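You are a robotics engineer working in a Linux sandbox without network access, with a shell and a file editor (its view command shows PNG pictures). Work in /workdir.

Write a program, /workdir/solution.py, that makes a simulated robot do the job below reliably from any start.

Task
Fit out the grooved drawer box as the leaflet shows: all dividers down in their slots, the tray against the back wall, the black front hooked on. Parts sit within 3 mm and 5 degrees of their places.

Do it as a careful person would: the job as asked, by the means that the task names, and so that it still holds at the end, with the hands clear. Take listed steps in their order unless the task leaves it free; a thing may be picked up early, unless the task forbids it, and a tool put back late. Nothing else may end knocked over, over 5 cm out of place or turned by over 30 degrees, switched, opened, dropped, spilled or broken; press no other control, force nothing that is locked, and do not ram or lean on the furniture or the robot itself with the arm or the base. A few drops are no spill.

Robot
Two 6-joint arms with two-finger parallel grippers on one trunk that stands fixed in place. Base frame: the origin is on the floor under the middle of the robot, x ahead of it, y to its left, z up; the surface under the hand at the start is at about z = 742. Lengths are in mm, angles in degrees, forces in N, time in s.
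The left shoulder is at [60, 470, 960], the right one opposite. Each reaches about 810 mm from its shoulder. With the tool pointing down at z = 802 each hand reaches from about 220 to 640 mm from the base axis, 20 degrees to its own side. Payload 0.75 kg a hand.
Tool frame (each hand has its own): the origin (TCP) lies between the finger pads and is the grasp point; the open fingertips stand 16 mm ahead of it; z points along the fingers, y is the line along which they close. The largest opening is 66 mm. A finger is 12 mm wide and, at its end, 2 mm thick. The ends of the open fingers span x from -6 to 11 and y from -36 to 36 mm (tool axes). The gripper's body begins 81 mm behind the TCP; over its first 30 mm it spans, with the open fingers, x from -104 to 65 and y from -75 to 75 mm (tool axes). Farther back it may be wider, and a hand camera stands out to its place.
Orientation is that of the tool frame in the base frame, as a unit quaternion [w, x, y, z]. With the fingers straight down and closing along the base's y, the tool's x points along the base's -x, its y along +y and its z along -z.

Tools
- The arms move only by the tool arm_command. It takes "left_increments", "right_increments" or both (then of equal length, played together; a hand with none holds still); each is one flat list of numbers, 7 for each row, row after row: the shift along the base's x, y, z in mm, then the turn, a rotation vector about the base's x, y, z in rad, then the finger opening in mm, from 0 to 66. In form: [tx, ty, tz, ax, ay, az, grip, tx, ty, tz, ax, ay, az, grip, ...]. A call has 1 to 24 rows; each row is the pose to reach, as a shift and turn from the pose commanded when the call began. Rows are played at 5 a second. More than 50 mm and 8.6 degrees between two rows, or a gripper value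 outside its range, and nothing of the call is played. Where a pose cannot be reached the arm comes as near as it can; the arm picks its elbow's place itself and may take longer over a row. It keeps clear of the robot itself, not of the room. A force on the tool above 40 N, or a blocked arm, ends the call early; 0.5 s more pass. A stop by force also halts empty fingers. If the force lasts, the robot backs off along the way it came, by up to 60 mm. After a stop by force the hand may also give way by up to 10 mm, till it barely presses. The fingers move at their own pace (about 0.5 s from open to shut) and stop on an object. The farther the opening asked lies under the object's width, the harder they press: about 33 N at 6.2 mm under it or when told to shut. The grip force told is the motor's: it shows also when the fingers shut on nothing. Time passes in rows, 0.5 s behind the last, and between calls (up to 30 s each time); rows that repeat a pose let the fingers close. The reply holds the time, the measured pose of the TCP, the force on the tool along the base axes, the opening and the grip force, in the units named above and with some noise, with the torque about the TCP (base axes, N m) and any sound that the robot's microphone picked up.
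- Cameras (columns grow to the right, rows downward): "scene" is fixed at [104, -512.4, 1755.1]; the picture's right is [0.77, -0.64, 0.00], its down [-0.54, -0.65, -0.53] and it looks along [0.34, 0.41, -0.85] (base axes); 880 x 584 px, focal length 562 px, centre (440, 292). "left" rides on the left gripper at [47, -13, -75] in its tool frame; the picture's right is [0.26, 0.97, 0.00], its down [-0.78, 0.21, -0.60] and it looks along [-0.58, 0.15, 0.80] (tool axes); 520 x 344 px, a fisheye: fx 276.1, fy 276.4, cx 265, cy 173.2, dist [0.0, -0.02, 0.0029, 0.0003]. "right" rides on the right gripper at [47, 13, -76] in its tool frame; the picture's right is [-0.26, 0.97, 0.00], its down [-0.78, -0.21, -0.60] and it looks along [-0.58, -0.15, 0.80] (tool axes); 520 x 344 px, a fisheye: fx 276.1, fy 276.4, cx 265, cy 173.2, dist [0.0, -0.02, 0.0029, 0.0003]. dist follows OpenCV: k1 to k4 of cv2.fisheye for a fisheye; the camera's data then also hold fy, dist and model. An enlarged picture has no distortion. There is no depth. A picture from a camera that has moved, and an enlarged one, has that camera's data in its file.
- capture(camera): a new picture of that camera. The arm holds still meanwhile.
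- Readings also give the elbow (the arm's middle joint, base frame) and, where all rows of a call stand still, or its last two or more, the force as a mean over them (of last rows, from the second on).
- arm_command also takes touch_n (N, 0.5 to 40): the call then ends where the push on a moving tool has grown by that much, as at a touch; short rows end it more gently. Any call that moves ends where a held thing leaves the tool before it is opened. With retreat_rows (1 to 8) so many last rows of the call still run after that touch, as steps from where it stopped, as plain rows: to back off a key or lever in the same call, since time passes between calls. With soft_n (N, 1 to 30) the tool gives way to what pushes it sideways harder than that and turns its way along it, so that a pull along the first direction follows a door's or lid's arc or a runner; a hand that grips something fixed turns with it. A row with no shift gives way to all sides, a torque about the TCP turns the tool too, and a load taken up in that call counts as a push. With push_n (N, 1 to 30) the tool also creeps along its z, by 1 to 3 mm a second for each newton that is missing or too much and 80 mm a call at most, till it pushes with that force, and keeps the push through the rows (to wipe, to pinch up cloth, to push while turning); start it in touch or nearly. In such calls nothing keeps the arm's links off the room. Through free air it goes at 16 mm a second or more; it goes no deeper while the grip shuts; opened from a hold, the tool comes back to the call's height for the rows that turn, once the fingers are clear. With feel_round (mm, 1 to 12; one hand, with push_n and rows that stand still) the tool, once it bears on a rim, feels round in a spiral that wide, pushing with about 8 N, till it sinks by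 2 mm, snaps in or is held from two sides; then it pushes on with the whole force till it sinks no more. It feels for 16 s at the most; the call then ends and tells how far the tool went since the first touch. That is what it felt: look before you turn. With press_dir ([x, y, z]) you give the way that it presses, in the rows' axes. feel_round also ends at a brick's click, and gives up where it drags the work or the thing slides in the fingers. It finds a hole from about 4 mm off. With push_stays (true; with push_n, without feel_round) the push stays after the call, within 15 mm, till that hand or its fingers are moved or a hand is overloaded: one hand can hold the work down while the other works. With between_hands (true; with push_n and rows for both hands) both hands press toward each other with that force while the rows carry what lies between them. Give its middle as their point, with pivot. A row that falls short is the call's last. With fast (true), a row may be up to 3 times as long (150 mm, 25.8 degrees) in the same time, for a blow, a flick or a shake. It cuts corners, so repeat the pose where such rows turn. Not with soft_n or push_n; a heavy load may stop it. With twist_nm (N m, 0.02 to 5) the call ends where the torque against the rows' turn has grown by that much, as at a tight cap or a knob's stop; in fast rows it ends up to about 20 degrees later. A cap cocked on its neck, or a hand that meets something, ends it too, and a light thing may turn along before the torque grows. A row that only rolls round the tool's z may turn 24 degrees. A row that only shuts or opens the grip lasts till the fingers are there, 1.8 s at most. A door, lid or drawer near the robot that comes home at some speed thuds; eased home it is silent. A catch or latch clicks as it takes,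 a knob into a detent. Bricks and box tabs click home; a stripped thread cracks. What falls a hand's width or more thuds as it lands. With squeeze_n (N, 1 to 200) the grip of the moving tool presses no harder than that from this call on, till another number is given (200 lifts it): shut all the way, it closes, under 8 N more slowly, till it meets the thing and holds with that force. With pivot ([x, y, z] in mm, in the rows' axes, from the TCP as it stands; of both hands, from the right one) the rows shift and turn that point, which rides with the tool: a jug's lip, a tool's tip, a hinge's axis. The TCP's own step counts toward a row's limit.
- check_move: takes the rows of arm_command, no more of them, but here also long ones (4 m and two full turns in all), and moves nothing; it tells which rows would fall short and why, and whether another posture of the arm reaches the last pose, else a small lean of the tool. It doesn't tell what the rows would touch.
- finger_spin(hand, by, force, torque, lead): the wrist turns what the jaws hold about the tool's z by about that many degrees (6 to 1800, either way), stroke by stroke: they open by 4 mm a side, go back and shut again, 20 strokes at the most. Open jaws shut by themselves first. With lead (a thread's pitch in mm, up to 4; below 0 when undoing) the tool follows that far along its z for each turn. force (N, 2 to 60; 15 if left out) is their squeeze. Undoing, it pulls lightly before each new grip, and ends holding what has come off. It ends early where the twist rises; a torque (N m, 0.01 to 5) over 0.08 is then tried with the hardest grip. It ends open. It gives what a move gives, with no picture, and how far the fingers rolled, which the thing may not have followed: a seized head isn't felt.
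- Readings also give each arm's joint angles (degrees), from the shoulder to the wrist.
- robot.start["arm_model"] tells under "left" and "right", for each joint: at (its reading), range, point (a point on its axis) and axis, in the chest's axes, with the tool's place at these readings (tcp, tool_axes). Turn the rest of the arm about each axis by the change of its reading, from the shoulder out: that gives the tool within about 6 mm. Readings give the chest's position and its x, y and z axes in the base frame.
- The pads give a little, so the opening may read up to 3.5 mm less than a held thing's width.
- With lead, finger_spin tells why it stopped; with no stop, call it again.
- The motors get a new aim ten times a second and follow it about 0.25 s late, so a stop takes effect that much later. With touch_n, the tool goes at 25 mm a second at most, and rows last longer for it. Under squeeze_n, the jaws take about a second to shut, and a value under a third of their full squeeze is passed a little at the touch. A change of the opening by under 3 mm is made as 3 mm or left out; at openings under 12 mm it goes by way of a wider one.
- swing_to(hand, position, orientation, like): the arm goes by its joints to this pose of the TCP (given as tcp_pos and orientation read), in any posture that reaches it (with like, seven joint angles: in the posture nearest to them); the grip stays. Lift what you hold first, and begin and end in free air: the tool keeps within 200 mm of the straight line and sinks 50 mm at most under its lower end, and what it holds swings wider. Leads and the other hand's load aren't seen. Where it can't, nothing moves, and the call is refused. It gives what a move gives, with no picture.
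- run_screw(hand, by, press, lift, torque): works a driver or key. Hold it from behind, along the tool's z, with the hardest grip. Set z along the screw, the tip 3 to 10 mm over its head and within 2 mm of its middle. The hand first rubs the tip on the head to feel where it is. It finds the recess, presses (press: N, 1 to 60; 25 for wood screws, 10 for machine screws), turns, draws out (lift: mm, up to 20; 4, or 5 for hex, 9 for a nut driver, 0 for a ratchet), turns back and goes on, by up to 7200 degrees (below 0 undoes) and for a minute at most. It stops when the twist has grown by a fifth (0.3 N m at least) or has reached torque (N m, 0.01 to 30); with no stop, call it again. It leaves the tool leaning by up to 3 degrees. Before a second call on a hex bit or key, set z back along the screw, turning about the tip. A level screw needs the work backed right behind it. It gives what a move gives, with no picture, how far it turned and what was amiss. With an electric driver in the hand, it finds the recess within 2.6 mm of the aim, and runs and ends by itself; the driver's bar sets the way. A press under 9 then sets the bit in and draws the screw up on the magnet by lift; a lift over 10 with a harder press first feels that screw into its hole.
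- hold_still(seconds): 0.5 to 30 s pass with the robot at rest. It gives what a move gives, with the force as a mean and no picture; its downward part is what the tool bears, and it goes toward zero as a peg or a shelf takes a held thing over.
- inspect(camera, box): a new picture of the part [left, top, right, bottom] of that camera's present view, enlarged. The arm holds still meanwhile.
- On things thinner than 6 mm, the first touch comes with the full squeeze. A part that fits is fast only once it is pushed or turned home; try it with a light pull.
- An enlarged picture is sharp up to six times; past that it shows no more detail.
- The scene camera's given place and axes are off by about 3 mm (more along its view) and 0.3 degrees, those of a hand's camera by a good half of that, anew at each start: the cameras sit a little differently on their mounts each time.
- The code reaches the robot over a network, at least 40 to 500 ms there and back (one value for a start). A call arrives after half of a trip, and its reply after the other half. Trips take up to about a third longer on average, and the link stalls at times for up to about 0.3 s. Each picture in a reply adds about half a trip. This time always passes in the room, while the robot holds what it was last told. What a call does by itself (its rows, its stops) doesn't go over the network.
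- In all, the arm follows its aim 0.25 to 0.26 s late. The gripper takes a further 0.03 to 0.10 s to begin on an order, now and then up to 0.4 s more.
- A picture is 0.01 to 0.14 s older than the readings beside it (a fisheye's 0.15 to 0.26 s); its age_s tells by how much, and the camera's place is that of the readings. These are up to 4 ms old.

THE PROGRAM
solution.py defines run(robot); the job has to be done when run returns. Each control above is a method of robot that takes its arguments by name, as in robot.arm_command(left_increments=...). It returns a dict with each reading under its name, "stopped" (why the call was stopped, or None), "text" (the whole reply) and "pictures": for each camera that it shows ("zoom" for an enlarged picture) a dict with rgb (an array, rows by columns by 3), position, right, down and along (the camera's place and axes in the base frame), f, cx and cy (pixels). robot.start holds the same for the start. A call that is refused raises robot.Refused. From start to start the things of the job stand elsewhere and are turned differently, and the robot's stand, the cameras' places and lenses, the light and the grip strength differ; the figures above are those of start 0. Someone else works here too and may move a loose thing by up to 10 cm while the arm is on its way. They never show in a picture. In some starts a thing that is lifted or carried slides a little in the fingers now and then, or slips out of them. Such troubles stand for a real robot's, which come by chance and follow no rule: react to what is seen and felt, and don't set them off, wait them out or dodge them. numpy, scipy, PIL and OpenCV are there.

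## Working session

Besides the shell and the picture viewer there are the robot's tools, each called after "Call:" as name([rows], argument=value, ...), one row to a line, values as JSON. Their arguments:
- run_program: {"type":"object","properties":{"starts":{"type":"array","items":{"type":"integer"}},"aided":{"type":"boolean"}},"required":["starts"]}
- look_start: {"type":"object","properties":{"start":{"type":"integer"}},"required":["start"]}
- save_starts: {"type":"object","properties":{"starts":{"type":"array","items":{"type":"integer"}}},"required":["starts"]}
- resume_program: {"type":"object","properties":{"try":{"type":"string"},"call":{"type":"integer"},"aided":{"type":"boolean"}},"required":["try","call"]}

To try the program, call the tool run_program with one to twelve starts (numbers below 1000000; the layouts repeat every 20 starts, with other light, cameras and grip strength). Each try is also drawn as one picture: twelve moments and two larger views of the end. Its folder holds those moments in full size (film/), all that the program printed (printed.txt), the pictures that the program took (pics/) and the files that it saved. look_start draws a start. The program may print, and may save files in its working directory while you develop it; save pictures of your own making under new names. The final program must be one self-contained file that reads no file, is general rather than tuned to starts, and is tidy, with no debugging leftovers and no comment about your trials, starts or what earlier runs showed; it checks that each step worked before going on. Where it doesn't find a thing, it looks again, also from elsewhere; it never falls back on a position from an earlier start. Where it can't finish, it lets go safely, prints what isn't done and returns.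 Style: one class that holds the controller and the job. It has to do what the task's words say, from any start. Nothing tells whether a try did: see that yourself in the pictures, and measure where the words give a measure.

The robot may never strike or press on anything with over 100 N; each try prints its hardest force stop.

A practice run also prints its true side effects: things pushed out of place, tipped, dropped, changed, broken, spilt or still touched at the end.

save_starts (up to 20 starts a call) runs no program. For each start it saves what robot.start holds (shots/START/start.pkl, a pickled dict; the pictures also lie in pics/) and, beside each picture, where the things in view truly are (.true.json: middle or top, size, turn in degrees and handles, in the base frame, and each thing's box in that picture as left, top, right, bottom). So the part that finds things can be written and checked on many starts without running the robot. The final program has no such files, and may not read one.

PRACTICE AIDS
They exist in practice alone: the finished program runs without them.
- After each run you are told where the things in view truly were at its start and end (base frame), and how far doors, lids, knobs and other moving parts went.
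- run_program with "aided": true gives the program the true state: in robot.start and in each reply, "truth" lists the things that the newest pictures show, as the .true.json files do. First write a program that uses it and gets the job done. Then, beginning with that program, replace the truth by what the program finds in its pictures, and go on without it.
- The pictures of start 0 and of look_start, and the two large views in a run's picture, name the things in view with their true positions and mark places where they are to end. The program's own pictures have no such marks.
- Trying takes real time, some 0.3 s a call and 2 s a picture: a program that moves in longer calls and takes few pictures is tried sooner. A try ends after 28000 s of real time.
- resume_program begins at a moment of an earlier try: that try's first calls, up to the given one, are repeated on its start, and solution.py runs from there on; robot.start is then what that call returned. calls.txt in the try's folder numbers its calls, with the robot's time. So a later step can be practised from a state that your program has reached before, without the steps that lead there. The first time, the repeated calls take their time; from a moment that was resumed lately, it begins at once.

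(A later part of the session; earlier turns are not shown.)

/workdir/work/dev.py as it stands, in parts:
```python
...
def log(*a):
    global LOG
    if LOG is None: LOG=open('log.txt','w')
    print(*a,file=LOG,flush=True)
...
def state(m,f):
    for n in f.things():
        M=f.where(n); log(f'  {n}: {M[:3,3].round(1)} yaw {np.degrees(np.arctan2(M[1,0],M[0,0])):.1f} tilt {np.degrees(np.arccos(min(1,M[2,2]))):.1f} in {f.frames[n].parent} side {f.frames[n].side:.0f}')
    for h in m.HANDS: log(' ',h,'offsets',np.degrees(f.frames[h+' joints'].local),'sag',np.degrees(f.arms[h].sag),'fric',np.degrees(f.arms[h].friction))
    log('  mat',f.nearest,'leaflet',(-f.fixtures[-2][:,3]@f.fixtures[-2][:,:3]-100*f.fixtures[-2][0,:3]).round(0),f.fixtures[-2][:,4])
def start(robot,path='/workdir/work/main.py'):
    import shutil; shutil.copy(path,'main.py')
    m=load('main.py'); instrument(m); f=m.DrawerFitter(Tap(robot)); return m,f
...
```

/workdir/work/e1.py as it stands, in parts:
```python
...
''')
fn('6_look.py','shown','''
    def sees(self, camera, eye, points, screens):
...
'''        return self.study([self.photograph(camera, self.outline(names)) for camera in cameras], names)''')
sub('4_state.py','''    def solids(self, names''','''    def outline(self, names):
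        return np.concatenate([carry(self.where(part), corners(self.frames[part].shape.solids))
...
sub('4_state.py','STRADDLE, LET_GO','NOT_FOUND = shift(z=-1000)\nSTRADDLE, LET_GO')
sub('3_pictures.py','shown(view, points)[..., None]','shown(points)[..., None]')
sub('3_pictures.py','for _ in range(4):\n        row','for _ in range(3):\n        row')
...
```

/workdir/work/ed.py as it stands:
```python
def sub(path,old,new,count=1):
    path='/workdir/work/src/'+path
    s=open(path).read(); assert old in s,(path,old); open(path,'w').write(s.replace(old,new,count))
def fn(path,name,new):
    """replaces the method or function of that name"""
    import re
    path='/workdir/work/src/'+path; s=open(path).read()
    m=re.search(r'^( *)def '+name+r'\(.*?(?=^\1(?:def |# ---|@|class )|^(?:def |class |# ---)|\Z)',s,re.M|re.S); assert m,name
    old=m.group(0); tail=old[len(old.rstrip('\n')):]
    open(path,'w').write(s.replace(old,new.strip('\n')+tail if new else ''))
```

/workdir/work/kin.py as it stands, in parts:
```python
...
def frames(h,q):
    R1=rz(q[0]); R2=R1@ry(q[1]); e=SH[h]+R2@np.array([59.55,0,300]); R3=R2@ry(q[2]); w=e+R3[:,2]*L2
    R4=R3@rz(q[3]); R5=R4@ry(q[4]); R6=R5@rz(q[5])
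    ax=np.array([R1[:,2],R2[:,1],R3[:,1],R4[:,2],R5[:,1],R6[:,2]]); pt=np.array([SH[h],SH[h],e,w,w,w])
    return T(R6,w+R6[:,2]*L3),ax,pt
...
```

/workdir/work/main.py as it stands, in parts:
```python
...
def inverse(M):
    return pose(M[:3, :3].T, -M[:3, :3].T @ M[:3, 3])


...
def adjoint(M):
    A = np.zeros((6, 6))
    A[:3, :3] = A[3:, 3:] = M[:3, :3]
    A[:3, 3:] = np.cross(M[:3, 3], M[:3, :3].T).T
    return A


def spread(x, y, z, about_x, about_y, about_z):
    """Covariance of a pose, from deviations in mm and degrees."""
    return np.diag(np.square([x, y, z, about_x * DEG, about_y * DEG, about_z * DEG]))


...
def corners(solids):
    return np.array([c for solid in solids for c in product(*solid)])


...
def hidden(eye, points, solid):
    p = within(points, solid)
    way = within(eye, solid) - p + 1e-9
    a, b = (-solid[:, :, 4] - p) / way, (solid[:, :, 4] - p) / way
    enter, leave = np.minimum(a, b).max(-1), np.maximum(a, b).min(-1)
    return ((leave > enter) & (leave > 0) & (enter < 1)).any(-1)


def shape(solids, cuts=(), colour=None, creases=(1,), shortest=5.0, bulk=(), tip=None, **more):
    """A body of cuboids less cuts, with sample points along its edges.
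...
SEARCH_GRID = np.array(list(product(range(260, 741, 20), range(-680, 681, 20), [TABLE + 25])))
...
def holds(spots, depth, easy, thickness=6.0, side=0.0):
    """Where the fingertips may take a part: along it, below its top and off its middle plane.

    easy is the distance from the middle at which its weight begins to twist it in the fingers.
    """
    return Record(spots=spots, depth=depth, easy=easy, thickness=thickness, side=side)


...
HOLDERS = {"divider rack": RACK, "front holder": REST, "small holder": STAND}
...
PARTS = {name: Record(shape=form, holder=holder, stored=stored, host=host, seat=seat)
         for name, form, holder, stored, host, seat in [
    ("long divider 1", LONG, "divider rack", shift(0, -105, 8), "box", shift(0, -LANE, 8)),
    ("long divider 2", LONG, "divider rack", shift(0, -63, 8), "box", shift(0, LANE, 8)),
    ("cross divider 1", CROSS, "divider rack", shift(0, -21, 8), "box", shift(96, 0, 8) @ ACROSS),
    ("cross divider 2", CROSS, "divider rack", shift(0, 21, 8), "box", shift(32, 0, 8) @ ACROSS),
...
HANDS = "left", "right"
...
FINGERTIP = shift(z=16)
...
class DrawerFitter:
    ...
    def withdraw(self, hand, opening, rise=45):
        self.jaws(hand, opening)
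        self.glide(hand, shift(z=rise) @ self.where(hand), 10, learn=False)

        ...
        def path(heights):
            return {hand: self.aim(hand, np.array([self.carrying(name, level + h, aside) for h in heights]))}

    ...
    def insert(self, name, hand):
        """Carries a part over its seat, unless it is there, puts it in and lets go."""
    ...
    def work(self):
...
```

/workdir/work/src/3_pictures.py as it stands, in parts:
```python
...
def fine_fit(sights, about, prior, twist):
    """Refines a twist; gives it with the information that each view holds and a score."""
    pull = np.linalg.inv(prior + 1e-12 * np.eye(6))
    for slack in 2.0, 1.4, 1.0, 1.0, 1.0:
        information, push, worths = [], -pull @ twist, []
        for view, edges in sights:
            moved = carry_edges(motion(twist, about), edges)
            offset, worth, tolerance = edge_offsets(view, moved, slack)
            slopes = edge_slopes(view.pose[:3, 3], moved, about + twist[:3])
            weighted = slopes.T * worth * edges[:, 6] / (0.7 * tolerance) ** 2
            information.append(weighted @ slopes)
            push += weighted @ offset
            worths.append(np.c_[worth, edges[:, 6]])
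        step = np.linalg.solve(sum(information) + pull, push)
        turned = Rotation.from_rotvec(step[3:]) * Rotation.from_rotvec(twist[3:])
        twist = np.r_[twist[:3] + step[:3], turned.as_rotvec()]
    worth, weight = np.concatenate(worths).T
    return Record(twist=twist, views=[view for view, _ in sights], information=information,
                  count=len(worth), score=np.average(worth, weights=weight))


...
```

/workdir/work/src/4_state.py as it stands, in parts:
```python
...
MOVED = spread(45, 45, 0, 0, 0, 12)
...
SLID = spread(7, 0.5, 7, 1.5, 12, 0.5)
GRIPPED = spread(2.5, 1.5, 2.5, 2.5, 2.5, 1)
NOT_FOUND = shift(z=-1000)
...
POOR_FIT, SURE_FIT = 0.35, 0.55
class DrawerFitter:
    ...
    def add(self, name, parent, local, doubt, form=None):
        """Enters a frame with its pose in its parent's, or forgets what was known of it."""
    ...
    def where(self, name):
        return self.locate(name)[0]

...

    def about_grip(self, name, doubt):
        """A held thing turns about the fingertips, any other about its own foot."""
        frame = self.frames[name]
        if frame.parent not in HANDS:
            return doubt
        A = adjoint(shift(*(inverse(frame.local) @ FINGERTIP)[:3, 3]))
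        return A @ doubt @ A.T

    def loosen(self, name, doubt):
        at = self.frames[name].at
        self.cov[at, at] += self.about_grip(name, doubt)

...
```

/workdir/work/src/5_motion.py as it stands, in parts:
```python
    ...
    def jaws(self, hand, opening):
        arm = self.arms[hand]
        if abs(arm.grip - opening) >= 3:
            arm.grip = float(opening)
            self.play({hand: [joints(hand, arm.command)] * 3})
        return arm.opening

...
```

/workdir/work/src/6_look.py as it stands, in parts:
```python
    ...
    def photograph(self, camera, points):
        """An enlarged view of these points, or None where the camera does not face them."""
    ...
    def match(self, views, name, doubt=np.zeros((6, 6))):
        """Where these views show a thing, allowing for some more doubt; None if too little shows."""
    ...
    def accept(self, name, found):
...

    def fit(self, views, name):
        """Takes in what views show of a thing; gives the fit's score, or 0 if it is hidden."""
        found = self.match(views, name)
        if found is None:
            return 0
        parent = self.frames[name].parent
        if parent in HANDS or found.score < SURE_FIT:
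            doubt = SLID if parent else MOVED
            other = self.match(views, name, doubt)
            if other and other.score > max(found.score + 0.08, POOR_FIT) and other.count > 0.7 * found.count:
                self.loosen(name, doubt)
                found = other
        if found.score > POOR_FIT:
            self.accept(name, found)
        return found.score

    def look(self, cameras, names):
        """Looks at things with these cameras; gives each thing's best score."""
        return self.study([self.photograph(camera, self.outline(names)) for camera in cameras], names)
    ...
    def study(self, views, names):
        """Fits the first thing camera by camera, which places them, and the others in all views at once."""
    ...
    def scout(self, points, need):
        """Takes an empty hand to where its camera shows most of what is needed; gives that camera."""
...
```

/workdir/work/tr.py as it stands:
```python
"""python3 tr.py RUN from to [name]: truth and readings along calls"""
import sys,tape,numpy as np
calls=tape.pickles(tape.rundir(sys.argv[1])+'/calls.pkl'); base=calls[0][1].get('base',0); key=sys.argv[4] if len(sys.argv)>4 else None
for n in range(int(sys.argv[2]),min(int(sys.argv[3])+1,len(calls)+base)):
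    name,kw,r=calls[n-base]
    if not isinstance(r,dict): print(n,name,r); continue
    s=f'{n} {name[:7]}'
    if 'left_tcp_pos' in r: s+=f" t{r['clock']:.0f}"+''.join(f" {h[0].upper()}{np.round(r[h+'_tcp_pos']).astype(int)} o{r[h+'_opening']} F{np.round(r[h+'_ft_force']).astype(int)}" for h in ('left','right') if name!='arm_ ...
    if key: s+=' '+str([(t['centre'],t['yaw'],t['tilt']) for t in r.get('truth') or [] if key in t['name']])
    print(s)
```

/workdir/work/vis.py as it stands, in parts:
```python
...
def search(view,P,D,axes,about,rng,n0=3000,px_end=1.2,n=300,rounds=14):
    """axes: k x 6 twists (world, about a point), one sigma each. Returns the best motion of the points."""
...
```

View /workdir/work/v.png

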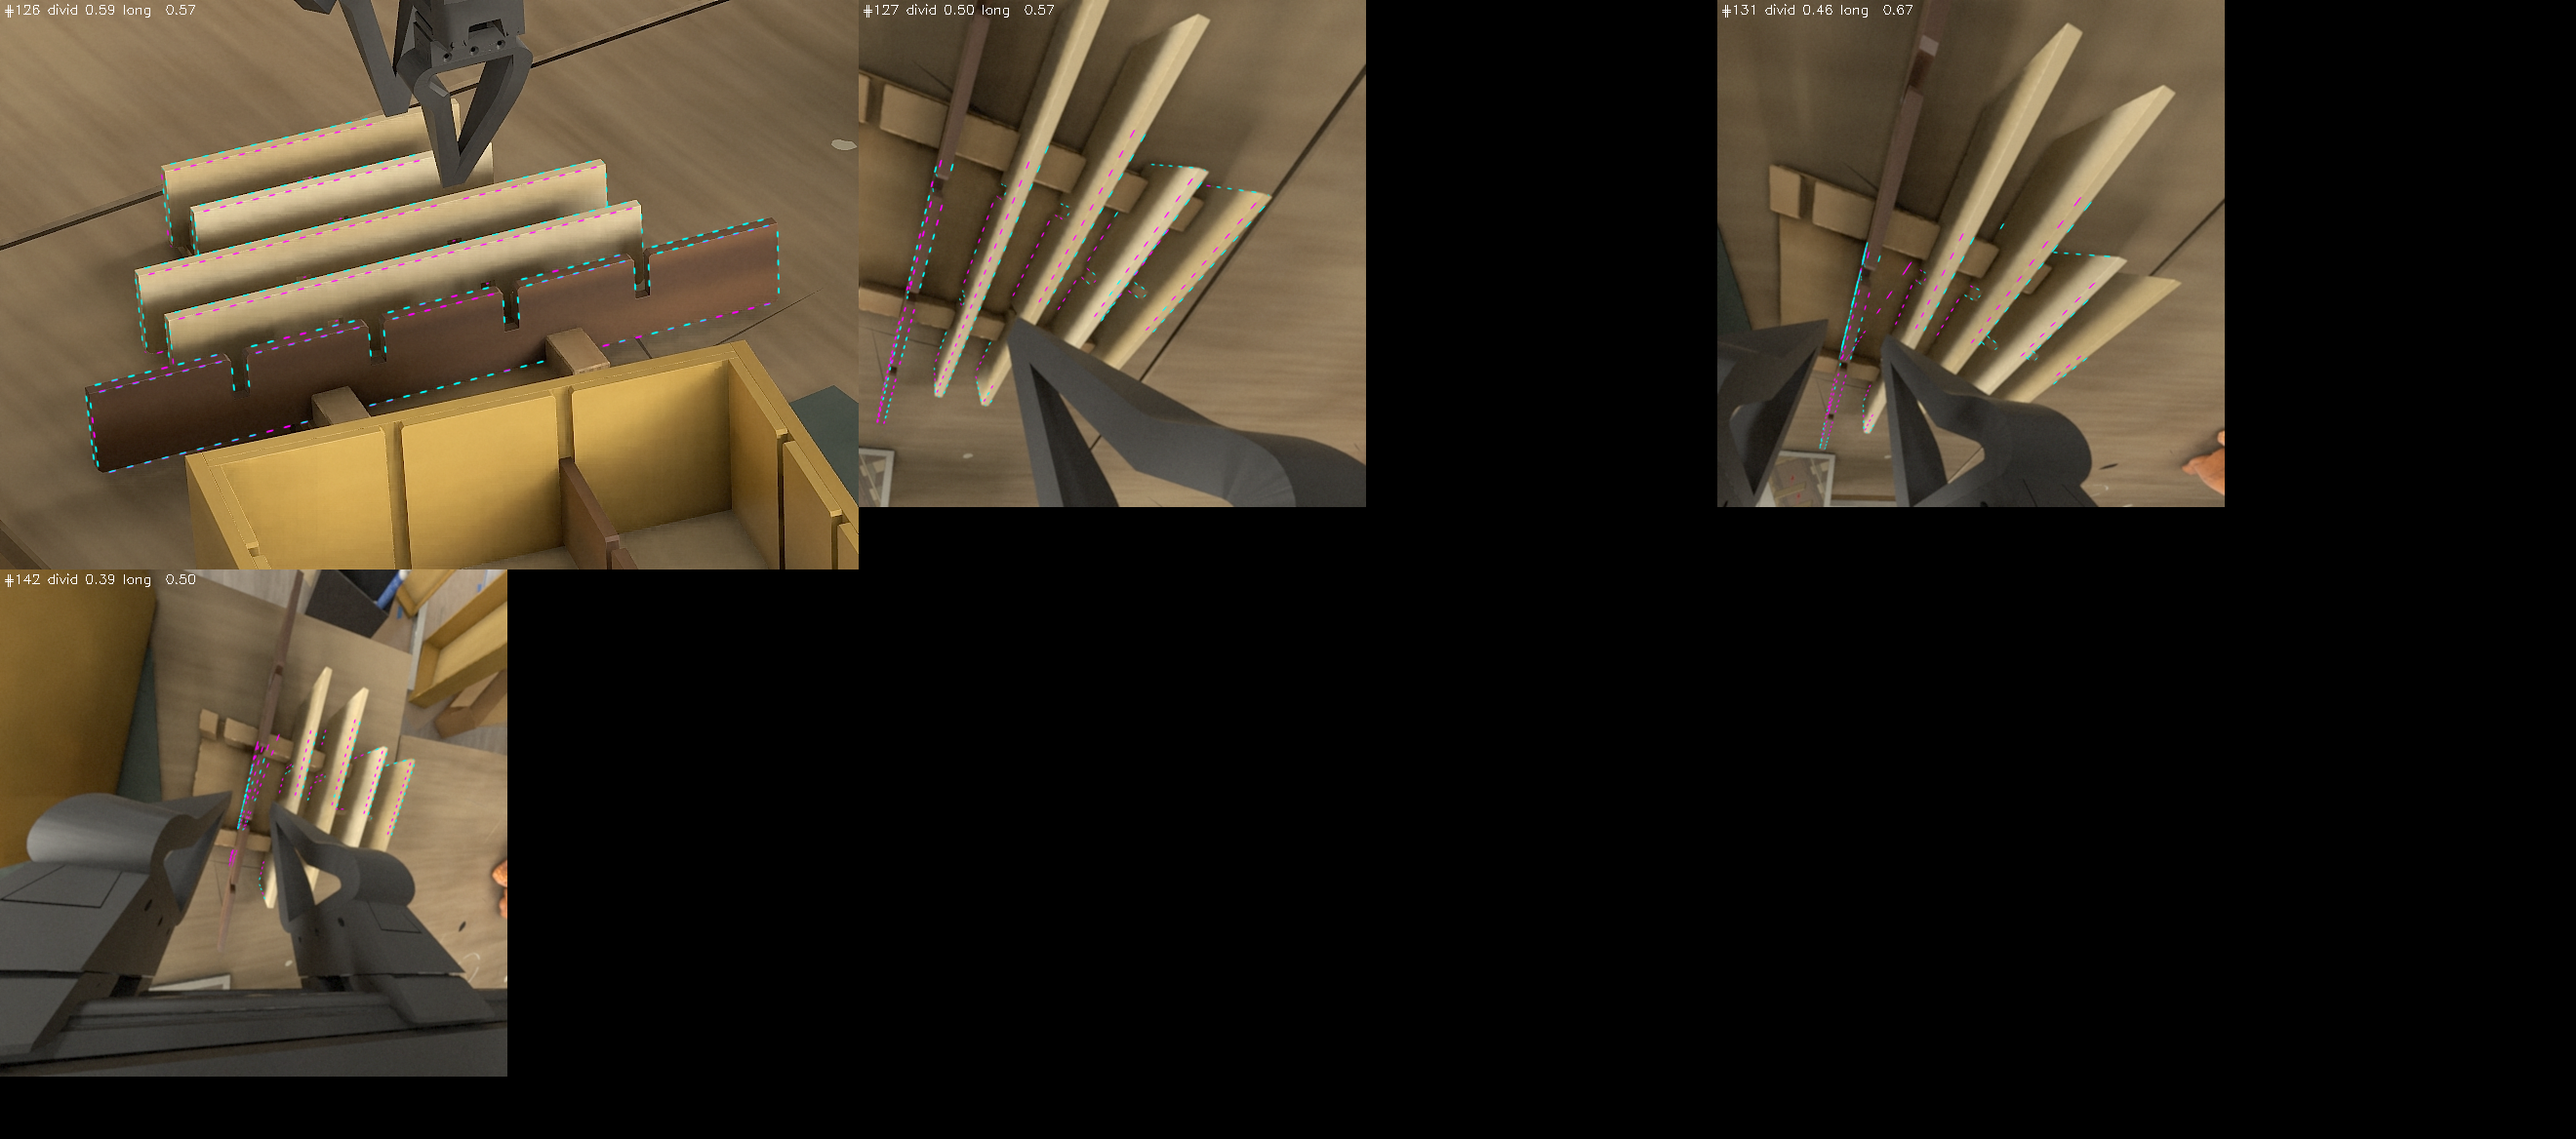

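```bash
cd /workdir/work; tail -30 ../runs/018_start42/log.txt | grep -v "^  [a-z]" | cut -c1-200 | tail -12; n=$(grep -o "STOPPED [0-9]*" ../runs/018_start42/log.txt | tail -1 | cut -d' ' -f2); python3 tr.py 018_start42 $((n-2)) $((n+2)) 'cross' | cut -c1-330; for s in 42 52 61 65 78 77; do echo $s; grep " ends " ../runs/020_start$s/log.txt | python3 -c "
import sys,re
prev={}
for l in sys.stdin:
    m=re.search(r'\[(\d+)\] ends (.*?) \[.*grip \[(.*?)\] p(\S+)',l); g=[float(x) for x in m[3].split()]+[float(m[4])]
    p=prev.get(m[2]); prev[m[2]]=g
    if p and abs(g[2]-p[2])<40 and abs(g[1]-p[1])<20 and (abs(g[0]-p[0])>1.5 or abs(g[2]-p[2])>2 or abs(g[3]-p[3])>3): print('  ',m[1],m[2],p,g)
"; done
```

```text
LOST cross divider 2 [558. 346. 786.] clock: 729.7
left_tcp_pos: [498.1, 363.4, 826.9]
left_orientation: [0.1, 0.127, 0.987, -0.024]
left_ft_force: [-0.7, -0.4, -0.8]
left_mean force: [-1.38, -0.1, -0.66]
left_ft_torque: [0.03, -0.24, -0.04]
left_opening: 0.0
left_grip_force: 25.5
left_joint angles: [12.9, 23.9, 0.0, 104.8, 2.6, 39.6, -
[387 t730] travel left [ 262.  564. 1020.]
[387 t730] anchor left
[390 t740] travel right [  79. -692. 1020.]
383 arm_com t725 L[499 364 789] o33.0 F[-2 -1 -2] [([455.0, -79.0, 771.0], -32.0, 0), ([563.0, 345.0, 769.0], -17.0, 0)]
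384 arm_com t726 L[499 364 789] o4.8 F[3 0 1] [([455.0, -79.0, 771.0], -32.0, 0), ([563.0, 345.0, 769.0], -17.0, 0)]
385 arm_com t729 L[498 363 827] o0.0 F[-1  1 -1] stopped in row 5 (left hand): the held thing left the tool; the commanded pose is now the measured one [([455.0, -79.0, 771.0], -32.0, 0), ([558.0, 346.0, 769.0], -17.0, 0)]
386 hold_st t730 L[498 363 827] o0.0 F[-1  0 -1] R[ 460 -230 1143] o65.8 F[ 0  1 -1] [([455.0, -79.0, 771.0], -32.0, 0), ([558.0, 346.0, 769.0], -17.0, 0)]
387 capture [([455.0, -79.0, 771.0], -32.0, 0), ([558.0, 346.0, 769.0], -17.0, 0)]
42
52
61
65
   365 short divider 1 [20.0, -0.0, 21.8, -0.4] [20.3, -0.9, 13.4, -0.1]
   374 short divider 1 [20.3, -0.9, 13.4, -0.1] [20.1, -0.5, 20.8, -0.2]
   736 front [-0.6, -0.2, 173.8, -2.1] [-0.4, -0.8, 176.5, -2.0]
78
   552 short divider 2 [-28.2, 0.0, 22.4, 18.6] [-28.4, -0.0, 22.1, 14.0]
77
   680 front [0.8, -0.1, 175.3, -21.6] [0.1, -0.1, 177.9, -21.8]
```

```bash
cd /workdir/work; cat > e3.py <<'E'
from ed import *
# doubts of held things are given in the tool's axes
fn('4_state.py','about_grip','''
    def about_grip(self, name, doubt):
        """The doubt of a held thing is given at the fingertips, that of any other at its own foot."""
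        frame = self.frames[name]
        if frame.parent not in HANDS:
            return doubt
        A = adjoint(inverse(frame.local) @ FINGERTIP)
        return A @ doubt @ A.T
''')
sub('4_state.py','GRIPPED =','ALONG = spread(8, 0.5, 0.3, 2, 0.3, 0.3)\nGRIPPED =')
sub('3_pictures.py','count=len(worth), score=','surprise=twist @ pull @ twist, count=len(worth), score=')
fn('6_look.py','fit','''
    def fit(self, views, name):
        """Takes in what views show of a thing; gives the fit's score, or 0 if it is hidden."""
        found = self.match(views, name)
        if found is None:
            return 0
        parent = self.frames[name].parent
        if parent in HANDS or found.score < SURE_FIT:
            doubt = ALONG if parent in HOLDERS else SLID if parent else MOVED
            other = self.match(views, name, doubt)
            if (other and other.score - 0.01 * other.surprise > max(found.score + 0.06, POOR_FIT)
                    and other.count > 0.7 * found.count):
                self.loosen(name, doubt)
                found = other
        if found.score > POOR_FIT:
            self.accept(name, found)
        return found.score
''')
E
python3 e3.py; python3 dev.py
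cat > drops.py <<'E'
"""dev only: lets a part fall at a chosen moment"""
import os,re,dev,numpy as np
def arm(m,f,plan):
    """plan: {part: (phase, share)}; phase 1 lift, 2 carry, 3 coming down to the rim"""
    old=f.follow; count={}
    def follow(paths,learn=True,pause=True):
        hand=list(paths)[0]; name=f.held(hand)
        if name in plan:
            count[name]=count.get(name,0)+1; phase,share=plan[name]
            if count[name]==phase:
                del plan[name]; path=list(paths[hand]); k=max(1,int(len(path)*share)); a=f.arms[hand]
                old({hand:path[:k]},False,False); a.grip=m.PARTS[name].shape.holds.thickness+8
                dev.log(f'[{f.robot.n} t0] DROP',name,f.where(name)[:3,3].round(0))
                old({hand:(path[k:]+[path[-1]])[:1]},False,False); a.onward=None; f.jaws(hand,0)
        return old(paths,learn,pause)
    f.follow=follow
def number(): return int(re.search(r'start(\d+)',os.getcwd())[1])
E
cat > sol_drop.py <<'E'
import sys; sys.path.insert(0,'/workdir/work')
import dev, drops, numpy as np, pickle
CASES={84:('long divider 1',1,.8),86:('long divider 2',2,.9),87:('cross divider 1',2,.15),88:('cross divider 2',3,.3),
       90:('short divider 1',2,.6),93:('short divider 2',2,1.),94:('tray',2,.8),95:('tray divider 1',2,.95),96:('front',2,.9),99:('cross divider 1',1,1.)}
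def run(robot):
    m,f=dev.start(robot); name,phase,share=CASES[drops.number()]
    drops.arm(m,f,{name:(phase,share)})
    def recover(name,hand):
        last=f.where(name); pickle.dump((name,hand,last),open('drop.pkl','wb'))
        f.withdraw(hand,30,70); f.add(name,None,m.NOT_FOUND,m.STANDING)
        pts=m.SEARCH_GRID[np.abs(m.SEARCH_GRID-last[:3,3])[:,:2].max(1)<100]
        held=f.held; cams=['scene']
        for h in m.HANDS:
            f.held=lambda x,h=h:None if x==h else 'box'
            old=f.clearance; 
            def clear(*a,**k):
                keep=f.held; f.held=held
                try: return old(*a,**k)
                finally: f.held=keep
            f.clearance=clear; ob=f.obstacles
            def obs(*a,**k):
                keep=f.held; f.held=held
                try: return ob(*a,**k)
                finally: f.held=keep
            f.obstacles=obs
            cams.append(f.scout(pts,np.ones(len(pts)))); f.clearance=old; f.obstacles=ob
        f.held=held
        r=m.PARTS[name].shape.tips[1,0]+90
        area=last[:3,3]*[1,1,0]+m.corners([[(-r,r),(-r,r),(740,830)]])
        f.study([f.photograph(c,area) for c in dict.fromkeys(cams)],['box']); dev.log('CASE',f.robot.n)
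        raise SystemExit
    f.recover=recover
    try: f.work()
    except SystemExit: pass
    finally: dev.state(m,f)
E
cp sol_drop.py ../solution.py
```

```text
(no output)
```

Call:
run_program(starts=[84,86,87,88,90,93,94,95,96,99], aided=true)

```text
start 84: the program ran to its end; ended at 193 s after 77 calls; force stops 0; side effects: none; picture: runs/021_start84/film.png
truly, at the start (base frame, mm): grooved drawer box middle [506.0, 45.0, 784.0], turned 170.0 degrees; long divider middle [477.0, 249.0, 769.0], turned -9.0 degrees; cross divider middle [490.0, 331.0, 769.0], turned -9.0 degrees; short divider middle [504.0, 414.0, 769.0], turned -9.0 degrees; long divider middle [483.0, 290.0, 769.0], turned -9.0 degrees; cross divider middle [497.0, 373.0, 769.0], turned -9.0 degrees; short divider middle [511.0, 456.0, 769.0], turned -9.0 degrees; top tray middle [554.0, -450.0, 755.0], turned -84.0 degrees; tray divider middle [348.0, -388.0, 761.0], turned 1.0 degrees; tray divider middle [348.0, -432.0, 761.0], turned 1.0 degrees; hook-on drawer front middle [485.0, -306.0, 805.0], turned -89.0 degrees; divider holder middle [494.0, 352.0, 751.0], turned -99.0 degrees; front holder middle [485.0, -307.0, 754.0], turned -89.0 degrees; small holder middle [348.0, -410.0, 747.0], turned -89.0 degrees
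truly, at the end (base frame, mm): grooved drawer box middle [416.0, 46.0, 784.0], turned -170.0 degrees; long divider middle [475.0, 248.0, 769.0], turned -10.0 degrees; cross divider middle [490.0, 331.0, 769.0], turned -9.0 degrees; short divider middle [504.0, 414.0, 769.0], turned -9.0 degrees; long divider middle [483.0, 290.0, 769.0], turned -9.0 degrees; cross divider middle [497.0, 373.0, 769.0], turned -9.0 degrees; short divider middle [511.0, 456.0, 769.0], turned -9.0 degrees; top tray middle [554.0, -450.0, 755.0], turned -84.0 degrees; tray divider middle [348.0, -388.0, 761.0], turned 1.0 degrees; tray divider middle [348.0, -432.0, 761.0], turned 1.0 degrees; hook-on drawer front middle [485.0, -306.0, 805.0], turned -89.0 degrees
truly, parts that move: white mailer left inner wall turns from 90 (shut) to 0 (open) degrees: 0 at the start, 0 to 0 on the way, 0 at the end; white mailer left wall top turns from 90 (shut) to 0 (open) degrees: 0 at the start, 0 to 0 on the way, 0 at the end; white mailer left front ear turns from 90 (shut) to 0 (open) degrees: -0 at the start, -0 to -0 on the way, -0 at the end
The long divider 1 slipped out of the fingers.

start 86: the program ran to its end; ended at 370 s after 165 calls; force stops 0; side effects: none; picture: runs/021_start86/film.png
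truly, at the start (base frame, mm): grooved drawer box middle [495.0, -35.0, 784.0], turned -90.0 degrees; long divider middle [542.0, 225.0, 769.0], turned -2.0 degrees; cross divider middle [544.0, 309.0, 769.0], turned -2.0 degrees; short divider middle [546.0, 393.0, 769.0], turned -2.0 degrees; long divider middle [543.0, 267.0, 769.0], turned -2.0 degrees; cross divider middle [545.0, 351.0, 769.0], turned -2.0 degrees; short divider middle [547.0, 435.0, 769.0], turned -2.0 degrees; top tray middle [567.0, -452.0, 755.0], turned -84.0 degrees; tray divider middle [349.0, -395.0, 761.0], turned 18.0 degrees; tray divider middle [363.0, -437.0, 761.0], turned 18.0 degrees; hook-on drawer front middle [498.0, -303.0, 805.0], turned -92.0 degrees; front holder middle [498.0, -304.0, 754.0], turned -92.0 degrees; small holder middle [356.0, -416.0, 747.0], turned -72.0 degrees; divider holder middle [545.0, 330.0, 751.0], turned -92.0 degrees
truly, at the end (base frame, mm): grooved drawer box middle [387.0, 20.0, 784.0], turned -110.0 degrees; long divider middle [353.0, 33.0, 771.0], turned -110.0 degrees; cross divider middle [544.0, 309.0, 769.0], turned -2.0 degrees; short divider middle [546.0, 393.0, 769.0], turned -2.0 degrees; long divider middle [393.0, 23.0, 810.0], turned -110.0 degrees; cross divider middle [545.0, 351.0, 769.0], turned -2.0 degrees; short divider middle [547.0, 435.0, 769.0], turned -2.0 degrees; top tray middle [567.0, -452.0, 755.0], turned -84.0 degrees; tray divider middle [349.0, -395.0, 761.0], turned 18.0 degrees; tray divider middle [363.0, -437.0, 761.0], turned 18.0 degrees; hook-on drawer front middle [498.0, -303.0, 805.0], turned -92.0 degrees; divider holder middle [545.0, 330.0, 751.0], turned -92.0 degrees
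truly, parts that move: white mailer left front ear turns from 90 (shut) to 0 (open) degrees: -0 at the start, -0 to -0 on the way, -0 at the end; white mailer left inner wall turns from 90 (shut) to 0 (open) degrees: 0 at the start, 0 to 0 on the way, 0 at the end; white mailer left wall top turns from 90 (shut) to 0 (open) degrees: 0 at the start, 0 to 0 on the way, 0 at the end; white mailer left outer wall turns from 90 (shut) to 0 (open) degrees: 0 at the start, 0 to 0 on the way, 0 at the end
The long divider 2 slipped out of the fingers.

start 87: the program ran to its end; ended at 496 s after 251 calls; force stops 0; side effects: none; picture: runs/021_start87/film.png
truly, at the start (base frame, mm): grooved drawer box middle [446.0, -140.0, 784.0], turned -177.0 degrees; long divider middle [468.0, 214.0, 769.0], turned 1.0 degrees; cross divider middle [466.0, 298.0, 769.0], turned 1.0 degrees; short divider middle [465.0, 382.0, 769.0], turned 1.0 degrees; long divider middle [467.0, 256.0, 769.0], turned 1.0 degrees; cross divider middle [465.0, 340.0, 769.0], turned 1.0 degrees; short divider middle [464.0, 424.0, 769.0], turned 1.0 degrees; top tray middle [567.0, -466.0, 755.0], turned -98.0 degrees; tray divider middle [337.0, -469.0, 761.0], turned -18.0 degrees; tray divider middle [324.0, -511.0, 761.0], turned -18.0 degrees; hook-on drawer front middle [492.0, -345.0, 805.0], turned -91.0 degrees; front holder middle [492.0, -346.0, 754.0], turned -91.0 degrees; small holder middle [330.0, -490.0, 747.0], turned -108.0 degrees; divider holder middle [466.0, 319.0, 751.0], turned -89.0 degrees
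truly, at the end (base frame, mm): grooved drawer box middle [370.0, 33.0, 784.0], turned 179.0 degrees; long divider middle [371.0, 70.0, 771.0], turned -1.0 degrees; cross divider middle [462.0, 284.0, 783.0], turned -3.0 degrees; short divider middle [465.0, 382.0, 769.0], turned 1.0 degrees; long divider middle [370.0, -4.0, 771.0], turned -1.0 degrees; cross divider middle [465.0, 340.0, 769.0], turned 1.0 degrees; short divider middle [464.0, 424.0, 769.0], turned 1.0 degrees; top tray middle [567.0, -466.0, 755.0], turned -98.0 degrees; tray divider middle [337.0, -469.0, 761.0], turned -18.0 degrees; tray divider middle [324.0, -511.0, 761.0], turned -18.0 degrees; hook-on drawer front middle [492.0, -345.0, 805.0], turned -91.0 degrees
truly, parts that move: white mailer left inner wall turns from 90 (shut) to 0 (open) degrees: 0 at the start, 0 to 0 on the way, 0 at the end; white mailer left wall top turns from 90 (shut) to 0 (open) degrees: 0 at the start, 0 to 0 on the way, 0 at the end; white mailer left outer wall turns from 90 (shut) to 0 (open) degrees: 0 at the start, 0 to 0 on the way, 0 at the end
The cross divider 1 slipped out of the fingers.

start 88: the program ran to its end; ended at 620 s after 310 calls; force stops 0; side effects: none; picture: runs/021_start88/film.png
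truly, at the start (base frame, mm): grooved drawer box middle [496.0, -34.0, 784.0], turned 63.0 degrees; long divider middle [460.0, 256.0, 769.0], turned -11.0 degrees; cross divider middle [476.0, 338.0, 769.0], turned -11.0 degrees; short divider middle [493.0, 421.0, 769.0], turned -11.0 degrees; long divider middle [468.0, 297.0, 769.0], turned -11.0 degrees; cross divider middle [484.0, 380.0, 769.0], turned -11.0 degrees; short divider middle [501.0, 462.0, 769.0], turned -11.0 degrees; top tray middle [646.0, -433.0, 755.0], turned -98.0 degrees; tray divider middle [380.0, -354.0, 761.0], turned 24.0 degrees; tray divider middle [397.0, -395.0, 761.0], turned 24.0 degrees; hook-on drawer front middle [593.0, -294.0, 805.0], turned -90.0 degrees; divider holder middle [480.0, 359.0, 751.0], turned -101.0 degrees; small holder middle [388.0, -374.0, 747.0], turned -66.0 degrees; front holder middle [593.0, -295.0, 754.0], turned -90.0 degrees
truly, at the end (base frame, mm): grooved drawer box middle [391.0, 49.0, 784.0], turned -179.0 degrees; long divider middle [390.0, 86.0, 771.0], turned 1.0 degrees; cross divider middle [295.0, 47.0, 771.0], turned -89.0 degrees; short divider middle [493.0, 421.0, 769.0], turned -11.0 degrees; long divider middle [391.0, 12.0, 771.0], turned 1.0 degrees; cross divider middle [359.0, 49.0, 771.0], turned -89.0 degrees; short divider middle [501.0, 462.0, 769.0], turned -11.0 degrees; top tray middle [646.0, -433.0, 755.0], turned -98.0 degrees; tray divider middle [380.0, -354.0, 761.0], turned 24.0 degrees; tray divider middle [397.0, -395.0, 761.0], turned 24.0 degrees; hook-on drawer front middle [593.0, -294.0, 805.0], turned -90.0 degrees
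truly, parts that move: white mailer left inner wall turns from 90 (shut) to 0 (open) degrees: 0 at the start, 0 to 0 on the way, 0 at the end; white mailer left wall top turns from 90 (shut) to 0 (open) degrees: 0 at the start, 0 to 0 on the way, 0 at the end; white mailer left front ear turns from 90 (shut) to 0 (open) degrees: -0 at the start, -0 to -0 on the way, -0 at the end
The cross divider 2 slipped out of the fingers.

start 90: the program ran to its end; ended at 587 s after 344 calls; force stops 0; side effects: none; picture: runs/021_start90/film.png
truly, at the start (base frame, mm): grooved drawer box middle [446.0, 59.0, 784.0], turned 5.0 degrees; long divider middle [421.0, 253.0, 769.0], turned 5.0 degrees; cross divider middle [414.0, 337.0, 769.0], turned 5.0 degrees; short divider middle [407.0, 420.0, 769.0], turned 5.0 degrees; long divider middle [417.0, 295.0, 769.0], turned 5.0 degrees; cross divider middle [410.0, 379.0, 769.0], turned 5.0 degrees; short divider middle [404.0, 462.0, 769.0], turned 5.0 degrees; top tray middle [557.0, -410.0, 755.0], turned -87.0 degrees; tray divider middle [378.0, -388.0, 761.0], turned -20.0 degrees; tray divider middle [362.0, -429.0, 761.0], turned -20.0 degrees; hook-on drawer front middle [408.0, -283.0, 805.0], turned -93.0 degrees; front holder middle [408.0, -284.0, 754.0], turned -93.0 degrees; divider holder middle [412.0, 358.0, 751.0], turned -85.0 degrees; small holder middle [370.0, -408.0, 747.0], turned -110.0 degrees; drawer leaflet middle [749.0, -54.0, 873.0], turned -89.0 degrees
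truly, at the end (base frame, mm): grooved drawer box middle [339.0, 16.0, 784.0], turned 84.0 degrees; long divider middle [376.0, 12.0, 771.0], turned -96.0 degrees; cross divider middle [348.0, 111.0, 771.0], turned -6.0 degrees; short divider middle [389.0, 162.0, 816.0], turned -6.0 degrees; long divider middle [302.0, 19.0, 771.0], turned -96.0 degrees; cross divider middle [342.0, 48.0, 771.0], turned -6.0 degrees; short divider middle [404.0, 462.0, 769.0], turned 5.0 degrees; top tray middle [557.0, -410.0, 755.0], turned -87.0 degrees; tray divider middle [378.0, -388.0, 761.0], turned -20.0 degrees; tray divider middle [362.0, -429.0, 761.0], turned -20.0 degrees; hook-on drawer front middle [408.0, -283.0, 805.0], turned -93.0 degrees; front holder middle [408.0, -284.0, 754.0], turned -93.0 degrees
truly, parts that move: white mailer left inner wall turns from 90 (shut) to 0 (open) degrees: 0 at the start, 0 to 0 on the way, 0 at the end; white mailer left wall top turns from 90 (shut) to 0 (open) degrees: 0 at the start, 0 to 0 on the way, 0 at the end; white mailer left outer wall turns from 90 (shut) to 0 (open) degrees: 0 at the start, 0 to 0 on the way, 0 at the end; white mailer left back ear turns from 90 (shut) to 0 (open) degrees: 0 at the start, 0 to 0 on the way, 0 at the end
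The short divider 1 slipped out of the fingers.

start 93: the program ran to its end; ended at 784 s after 443 calls; force stops 0; side effects: none; picture: runs/021_start93/film.png
truly, at the start (base frame, mm): grooved drawer box middle [507.0, 81.0, 784.0], turned -168.0 degrees; long divider middle [570.0, 315.0, 769.0], turned -7.0 degrees; cross divider middle [580.0, 398.0, 769.0], turned -7.0 degrees; short divider middle [591.0, 482.0, 769.0], turned -7.0 degrees; long divider middle [575.0, 357.0, 769.0], turned -7.0 degrees; cross divider middle [586.0, 440.0, 769.0], turned -7.0 degrees; short divider middle [596.0, 523.0, 769.0], turned -7.0 degrees; top tray middle [573.0, -392.0, 755.0], turned 103.0 degrees; tray divider middle [363.0, -326.0, 761.0], turned 14.0 degrees; tray divider middle [373.0, -369.0, 761.0], turned 14.0 degrees; hook-on drawer front middle [507.0, -233.0, 805.0], turned -95.0 degrees; front holder middle [507.0, -234.0, 754.0], turned -95.0 degrees; small holder middle [368.0, -347.0, 747.0], turned -76.0 degrees
truly, at the end (base frame, mm): grooved drawer box middle [416.0, 82.0, 784.0], turned -158.0 degrees; long divider middle [403.0, 117.0, 771.0], turned 22.0 degrees; cross divider middle [327.0, 47.0, 771.0], turned -68.0 degrees; short divider middle [432.0, 132.0, 771.0], turned 112.0 degrees; long divider middle [430.0, 47.0, 771.0], turned 22.0 degrees; cross divider middle [387.0, 70.0, 771.0], turned -69.0 degrees; short divider middle [491.0, 80.0, 793.0], turned -71.0 degrees; top tray middle [573.0, -392.0, 755.0], turned 103.0 degrees; tray divider middle [363.0, -326.0, 761.0], turned 14.0 degrees; tray divider middle [373.0, -369.0, 761.0], turned 14.0 degrees; hook-on drawer front middle [507.0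, -233.0, 805.0], turned -95.0 degrees; front holder middle [507.0, -234.0, 754.0], turned -95.0 degrees; drawer leaflet middle [823.0, -2.0, 873.0], turned -87.0 degrees
truly, parts that move: white mailer left inner wall turns from 90 (shut) to 0 (open) degrees: 0 at the start, 0 to 0 on the way, 0 at the end; white mailer left wall top turns from 90 (shut) to 0 (open) degrees: 0 at the start, 0 to 0 on the way, 0 at the end; white mailer left outer wall turns from 90 (shut) to 0 (open) degrees: 0 at the start, 0 to 0 on the way, 0 at the end; white mailer left front ear turns from 90 (shut) to 0 (open) degrees: -0 at the start, -0 to -0 on the way, -0 at the end; white mailer front wall turns from 90 (shut) to 0 (open) degrees: 0 at the start, 0 to 0 on the way, 0 at the end
The short divider 2 slipped out of the fingers.

start 94: the program ran to its end; ended at 1112 s after 576 calls; force stops 0; side effects: none; picture: runs/021_start94/film.png
truly, at the start (base frame, mm): grooved drawer box middle [447.0, -89.0, 784.0], turned 3.0 degrees; long divider middle [421.0, 213.0, 769.0], turned -7.0 degrees; cross divider middle [431.0, 297.0, 769.0], turned -7.0 degrees; short divider middle [441.0, 380.0, 769.0], turned -7.0 degrees; long divider middle [426.0, 255.0, 769.0], turned -7.0 degrees; cross divider middle [436.0, 339.0, 769.0], turned -7.0 degrees; short divider middle [446.0, 422.0, 769.0], turned -7.0 degrees; top tray middle [561.0, -475.0, 755.0], turned -91.0 degrees; tray divider middle [329.0, -460.0, 761.0], turned -23.0 degrees; tray divider middle [312.0, -500.0, 761.0], turned -23.0 degrees; hook-on drawer front middle [405.0, -334.0, 805.0], turned -84.0 degrees; front holder middle [405.0, -335.0, 754.0], turned -84.0 degrees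; divider holder middle [433.0, 318.0, 751.0], turned -97.0 degrees
truly, at the end (base frame, mm): grooved drawer box middle [415.0, -116.0, 784.0], turned 4.0 degrees; long divider middle [418.0, -153.0, 771.0], turned 4.0 degrees; cross divider middle [511.0, -109.0, 771.0], turned -86.0 degrees; short divider middle [387.0, -159.0, 771.0], turned -86.0 degrees; long divider middle [413.0, -79.0, 771.0], turned 4.0 degrees; cross divider middle [447.0, -114.0, 771.0], turned -86.0 degrees; short divider middle [317.0, -83.0, 771.0], turned 94.0 degrees; top tray middle [445.0, -163.0, 829.0], turned 5.0 degrees; tray divider middle [329.0, -460.0, 761.0], turned -23.0 degrees; tray divider middle [312.0, -500.0, 761.0], turned -23.0 degrees; hook-on drawer front middle [405.0, -334.0, 805.0], turned -84.0 degrees
truly, parts that move: white mailer left inner wall turns from 90 (shut) to 0 (open) degrees: 0 at the start, 0 to 0 on the way, 0 at the end; white mailer left front ear turns from 90 (shut) to 0 (open) degrees: -0 at the start, -0 to -0 on the way, -0 at the end; white mailer front wall turns from 90 (shut) to 0 (open) degrees: 0 at the start, 0 to 0 on the way, 0 at the end; white mailer left outer wall turns from 90 (shut) to 0 (open) degrees: 0 at the start, 0 to 0 on the way, 0 at the end; white mailer left wall top turns from 90 (shut) to 0 (open) degrees: 0 at the start, 0 to 0 on the way, 0 at the end; white mailer left back ear turns from 90 (shut) to 0 (open) degrees: 0 at the start, 0 to 0 on the way, 0 at the end
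The tray slipped out of the fingers.

start 95: the program ran to its end; ended at 244 s after 106 calls; force stops 0; side effects: none; picture: runs/021_start95/film.png
truly, at the start (base frame, mm): grooved drawer box middle [517.0, -114.0, 784.0], turned -175.0 degrees; long divider middle [577.0, 162.0, 769.0], turned -4.0 degrees; cross divider middle [583.0, 246.0, 769.0], turned -4.0 degrees; short divider middle [589.0, 330.0, 769.0], turned -4.0 degrees; long divider middle [580.0, 204.0, 769.0], turned -4.0 degrees; cross divider middle [586.0, 288.0, 769.0], turned -4.0 degrees; short divider middle [591.0, 372.0, 769.0], turned -4.0 degrees; top tray middle [635.0, -517.0, 755.0], turned -94.0 degrees; tray divider middle [432.0, -526.0, 761.0], turned -29.0 degrees; tray divider middle [410.0, -564.0, 761.0], turned -29.0 degrees; hook-on drawer front middle [484.0, -386.0, 805.0], turned -93.0 degrees; divider holder middle [584.0, 267.0, 751.0], turned -94.0 degrees; front holder middle [484.0, -387.0, 754.0], turned -93.0 degrees
truly, at the end (base frame, mm): grooved drawer box middle [412.0, -22.0, 784.0], turned -107.0 degrees; long divider middle [569.0, 163.0, 769.0], turned -4.0 degrees; cross divider middle [583.0, 246.0, 769.0], turned -4.0 degrees; short divider middle [589.0, 330.0, 769.0], turned -4.0 degrees; long divider middle [580.0, 204.0, 769.0], turned -4.0 degrees; cross divider middle [586.0, 288.0, 769.0], turned -4.0 degrees; short divider middle [591.0, 372.0, 769.0], turned -4.0 degrees; top tray middle [635.0, -517.0, 755.0], turned -94.0 degrees; tray divider middle [432.0, -526.0, 761.0], turned -29.0 degrees; tray divider middle [410.0, -564.0, 761.0], turned -29.0 degrees; hook-on drawer front middle [484.0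, -386.0, 805.0], turned -93.0 degrees; divider holder middle [584.0, 267.0, 751.0], turned -94.0 degrees
truly, parts that move: white mailer left inner wall turns from 90 (shut) to 0 (open) degrees: 0 at the start, 0 to 0 on the way, 0 at the end; white mailer left front ear turns from 90 (shut) to 0 (open) degrees: -0 at the start, -0 to -0 on the way, -0 at the end; white mailer left wall top turns from 90 (shut) to 0 (open) degrees: 0 at the start, 0 to 0 on the way, 0 at the end; white mailer left outer wall turns from 90 (shut) to 0 (open) degrees: 0 at the start, 0 to 0 on the way, 0 at the end
The long divider 1 slipped out of the fingers.

start 96: the program ran to its end; ended at 818 s after 424 calls; force stops 0; side effects: none; picture: runs/021_start96/film.png
truly, at the start (base frame, mm): grooved drawer box middle [495.0, 11.0, 784.0], turned 170.0 degrees; long divider middle [497.0, 261.0, 769.0], turned -7.0 degrees; cross divider middle [507.0, 344.0, 769.0], turned -7.0 degrees; short divider middle [518.0, 428.0, 769.0], turned -7.0 degrees; long divider middle [502.0, 303.0, 769.0], turned -7.0 degrees; cross divider middle [513.0, 386.0, 769.0], turned -7.0 degrees; short divider middle [523.0, 469.0, 769.0], turned -7.0 degrees; top tray middle [625.0, -431.0, 755.0], turned -95.0 degrees; tray divider middle [409.0, -417.0, 761.0], turned 33.0 degrees; tray divider middle [433.0, -454.0, 761.0], turned 33.0 degrees; hook-on drawer front middle [429.0, -294.0, 805.0], turned -92.0 degrees; divider holder middle [510.0, 365.0, 751.0], turned -97.0 degrees; front holder middle [429.0, -295.0, 754.0], turned -92.0 degrees
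truly, at the end (base frame, mm): grooved drawer box middle [399.0, 54.0, 784.0], turned -172.0 degrees; long divider middle [394.0, 90.0, 771.0], turned 8.0 degrees; cross divider middle [305.0, 39.0, 771.0], turned -82.0 degrees; short divider middle [426.0, 97.0, 771.0], turned 99.0 degrees; long divider middle [404.0, 17.0, 771.0], turned 8.0 degrees; cross divider middle [368.0, 49.0, 771.0], turned -82.0 degrees; short divider middle [507.0, 471.0, 769.0], turned -7.0 degrees; top tray middle [625.0, -431.0, 755.0], turned -95.0 degrees; tray divider middle [409.0, -417.0, 761.0], turned 33.0 degrees; tray divider middle [433.0, -454.0, 761.0], turned 33.0 degrees; hook-on drawer front middle [429.0, -294.0, 805.0], turned -92.0 degrees; divider holder middle [510.0, 365.0, 751.0], turned -97.0 degrees
truly, parts that move: white mailer left inner wall turns from 90 (shut) to 0 (open) degrees: 0 at the start, 0 to 0 on the way, 0 at the end; white mailer left wall top turns from 90 (shut) to 0 (open) degrees: 0 at the start, 0 to 0 on the way, 0 at the end; white mailer left front ear turns from 90 (shut) to 0 (open) degrees: -0 at the start, -0 to -0 on the way, -0 at the end
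The short divider 2 slipped out of the fingers.

start 99: the program ran to its end; ended at 432 s after 234 calls; force stops 0; side effects: none; picture: runs/021_start99/film.png
truly, at the start (base frame, mm): grooved drawer box middle [502.0, 31.0, 784.0], turned 177.0 degrees; long divider middle [471.0, 259.0, 769.0], turned 8.0 degrees; cross divider middle [459.0, 343.0, 769.0], turned 8.0 degrees; short divider middle [447.0, 426.0, 769.0], turned 8.0 degrees; long divider middle [465.0, 301.0, 769.0], turned 8.0 degrees; cross divider middle [453.0, 384.0, 769.0], turned 8.0 degrees; short divider middle [441.0, 467.0, 769.0], turned 8.0 degrees; top tray middle [570.0, -455.0, 755.0], turned -97.0 degrees; tray divider middle [377.0, -410.0, 761.0], turned -9.0 degrees; tray divider middle [370.0, -453.0, 761.0], turned -9.0 degrees; hook-on drawer front middle [494.0, -305.0, 805.0], turned -91.0 degrees; divider holder middle [456.0, 363.0, 751.0], turned -82.0 degrees; front holder middle [494.0, -306.0, 754.0], turned -91.0 degrees; small holder middle [373.0, -432.0, 747.0], turned -99.0 degrees
truly, at the end (base frame, mm): grooved drawer box middle [395.0, 67.0, 784.0], turned -173.0 degrees; long divider middle [390.0, 103.0, 771.0], turned 7.0 degrees; cross divider middle [458.0, 344.0, 769.0], turned 8.0 degrees; short divider middle [447.0, 426.0, 769.0], turned 8.0 degrees; long divider middle [400.0, 30.0, 771.0], turned 7.0 degrees; cross divider middle [453.0, 385.0, 769.0], turned 8.0 degrees; short divider middle [441.0, 468.0, 769.0], turned 8.0 degrees; top tray middle [570.0, -455.0, 755.0], turned -97.0 degrees; tray divider middle [377.0, -410.0, 761.0], turned -9.0 degrees; tray divider middle [370.0, -453.0, 761.0],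 turned -9.0 degrees; hook-on drawer front middle [494.0, -305.0, 805.0], turned -91.0 degrees; divider holder middle [456.0, 364.0, 751.0], turned -82.0 degrees
truly, parts that move: white mailer left inner wall turns from 90 (shut) to 0 (open) degrees: 0 at the start, 0 to 0 on the way, 0 at the end; white mailer left front ear turns from 90 (shut) to 0 (open) degrees: -0 at the start, -0 to -0 on the way, -0 at the end; white mailer left wall top turns from 90 (shut) to 0 (open) degrees: 0 at the start, 0 to 0 on the way, 0 at the end; white mailer left outer wall turns from 90 (shut) to 0 (open) degrees: 0 at the start, 0 to 0 on the way, 0 at the end
The cross divider 1 slipped out of the fingers.
```

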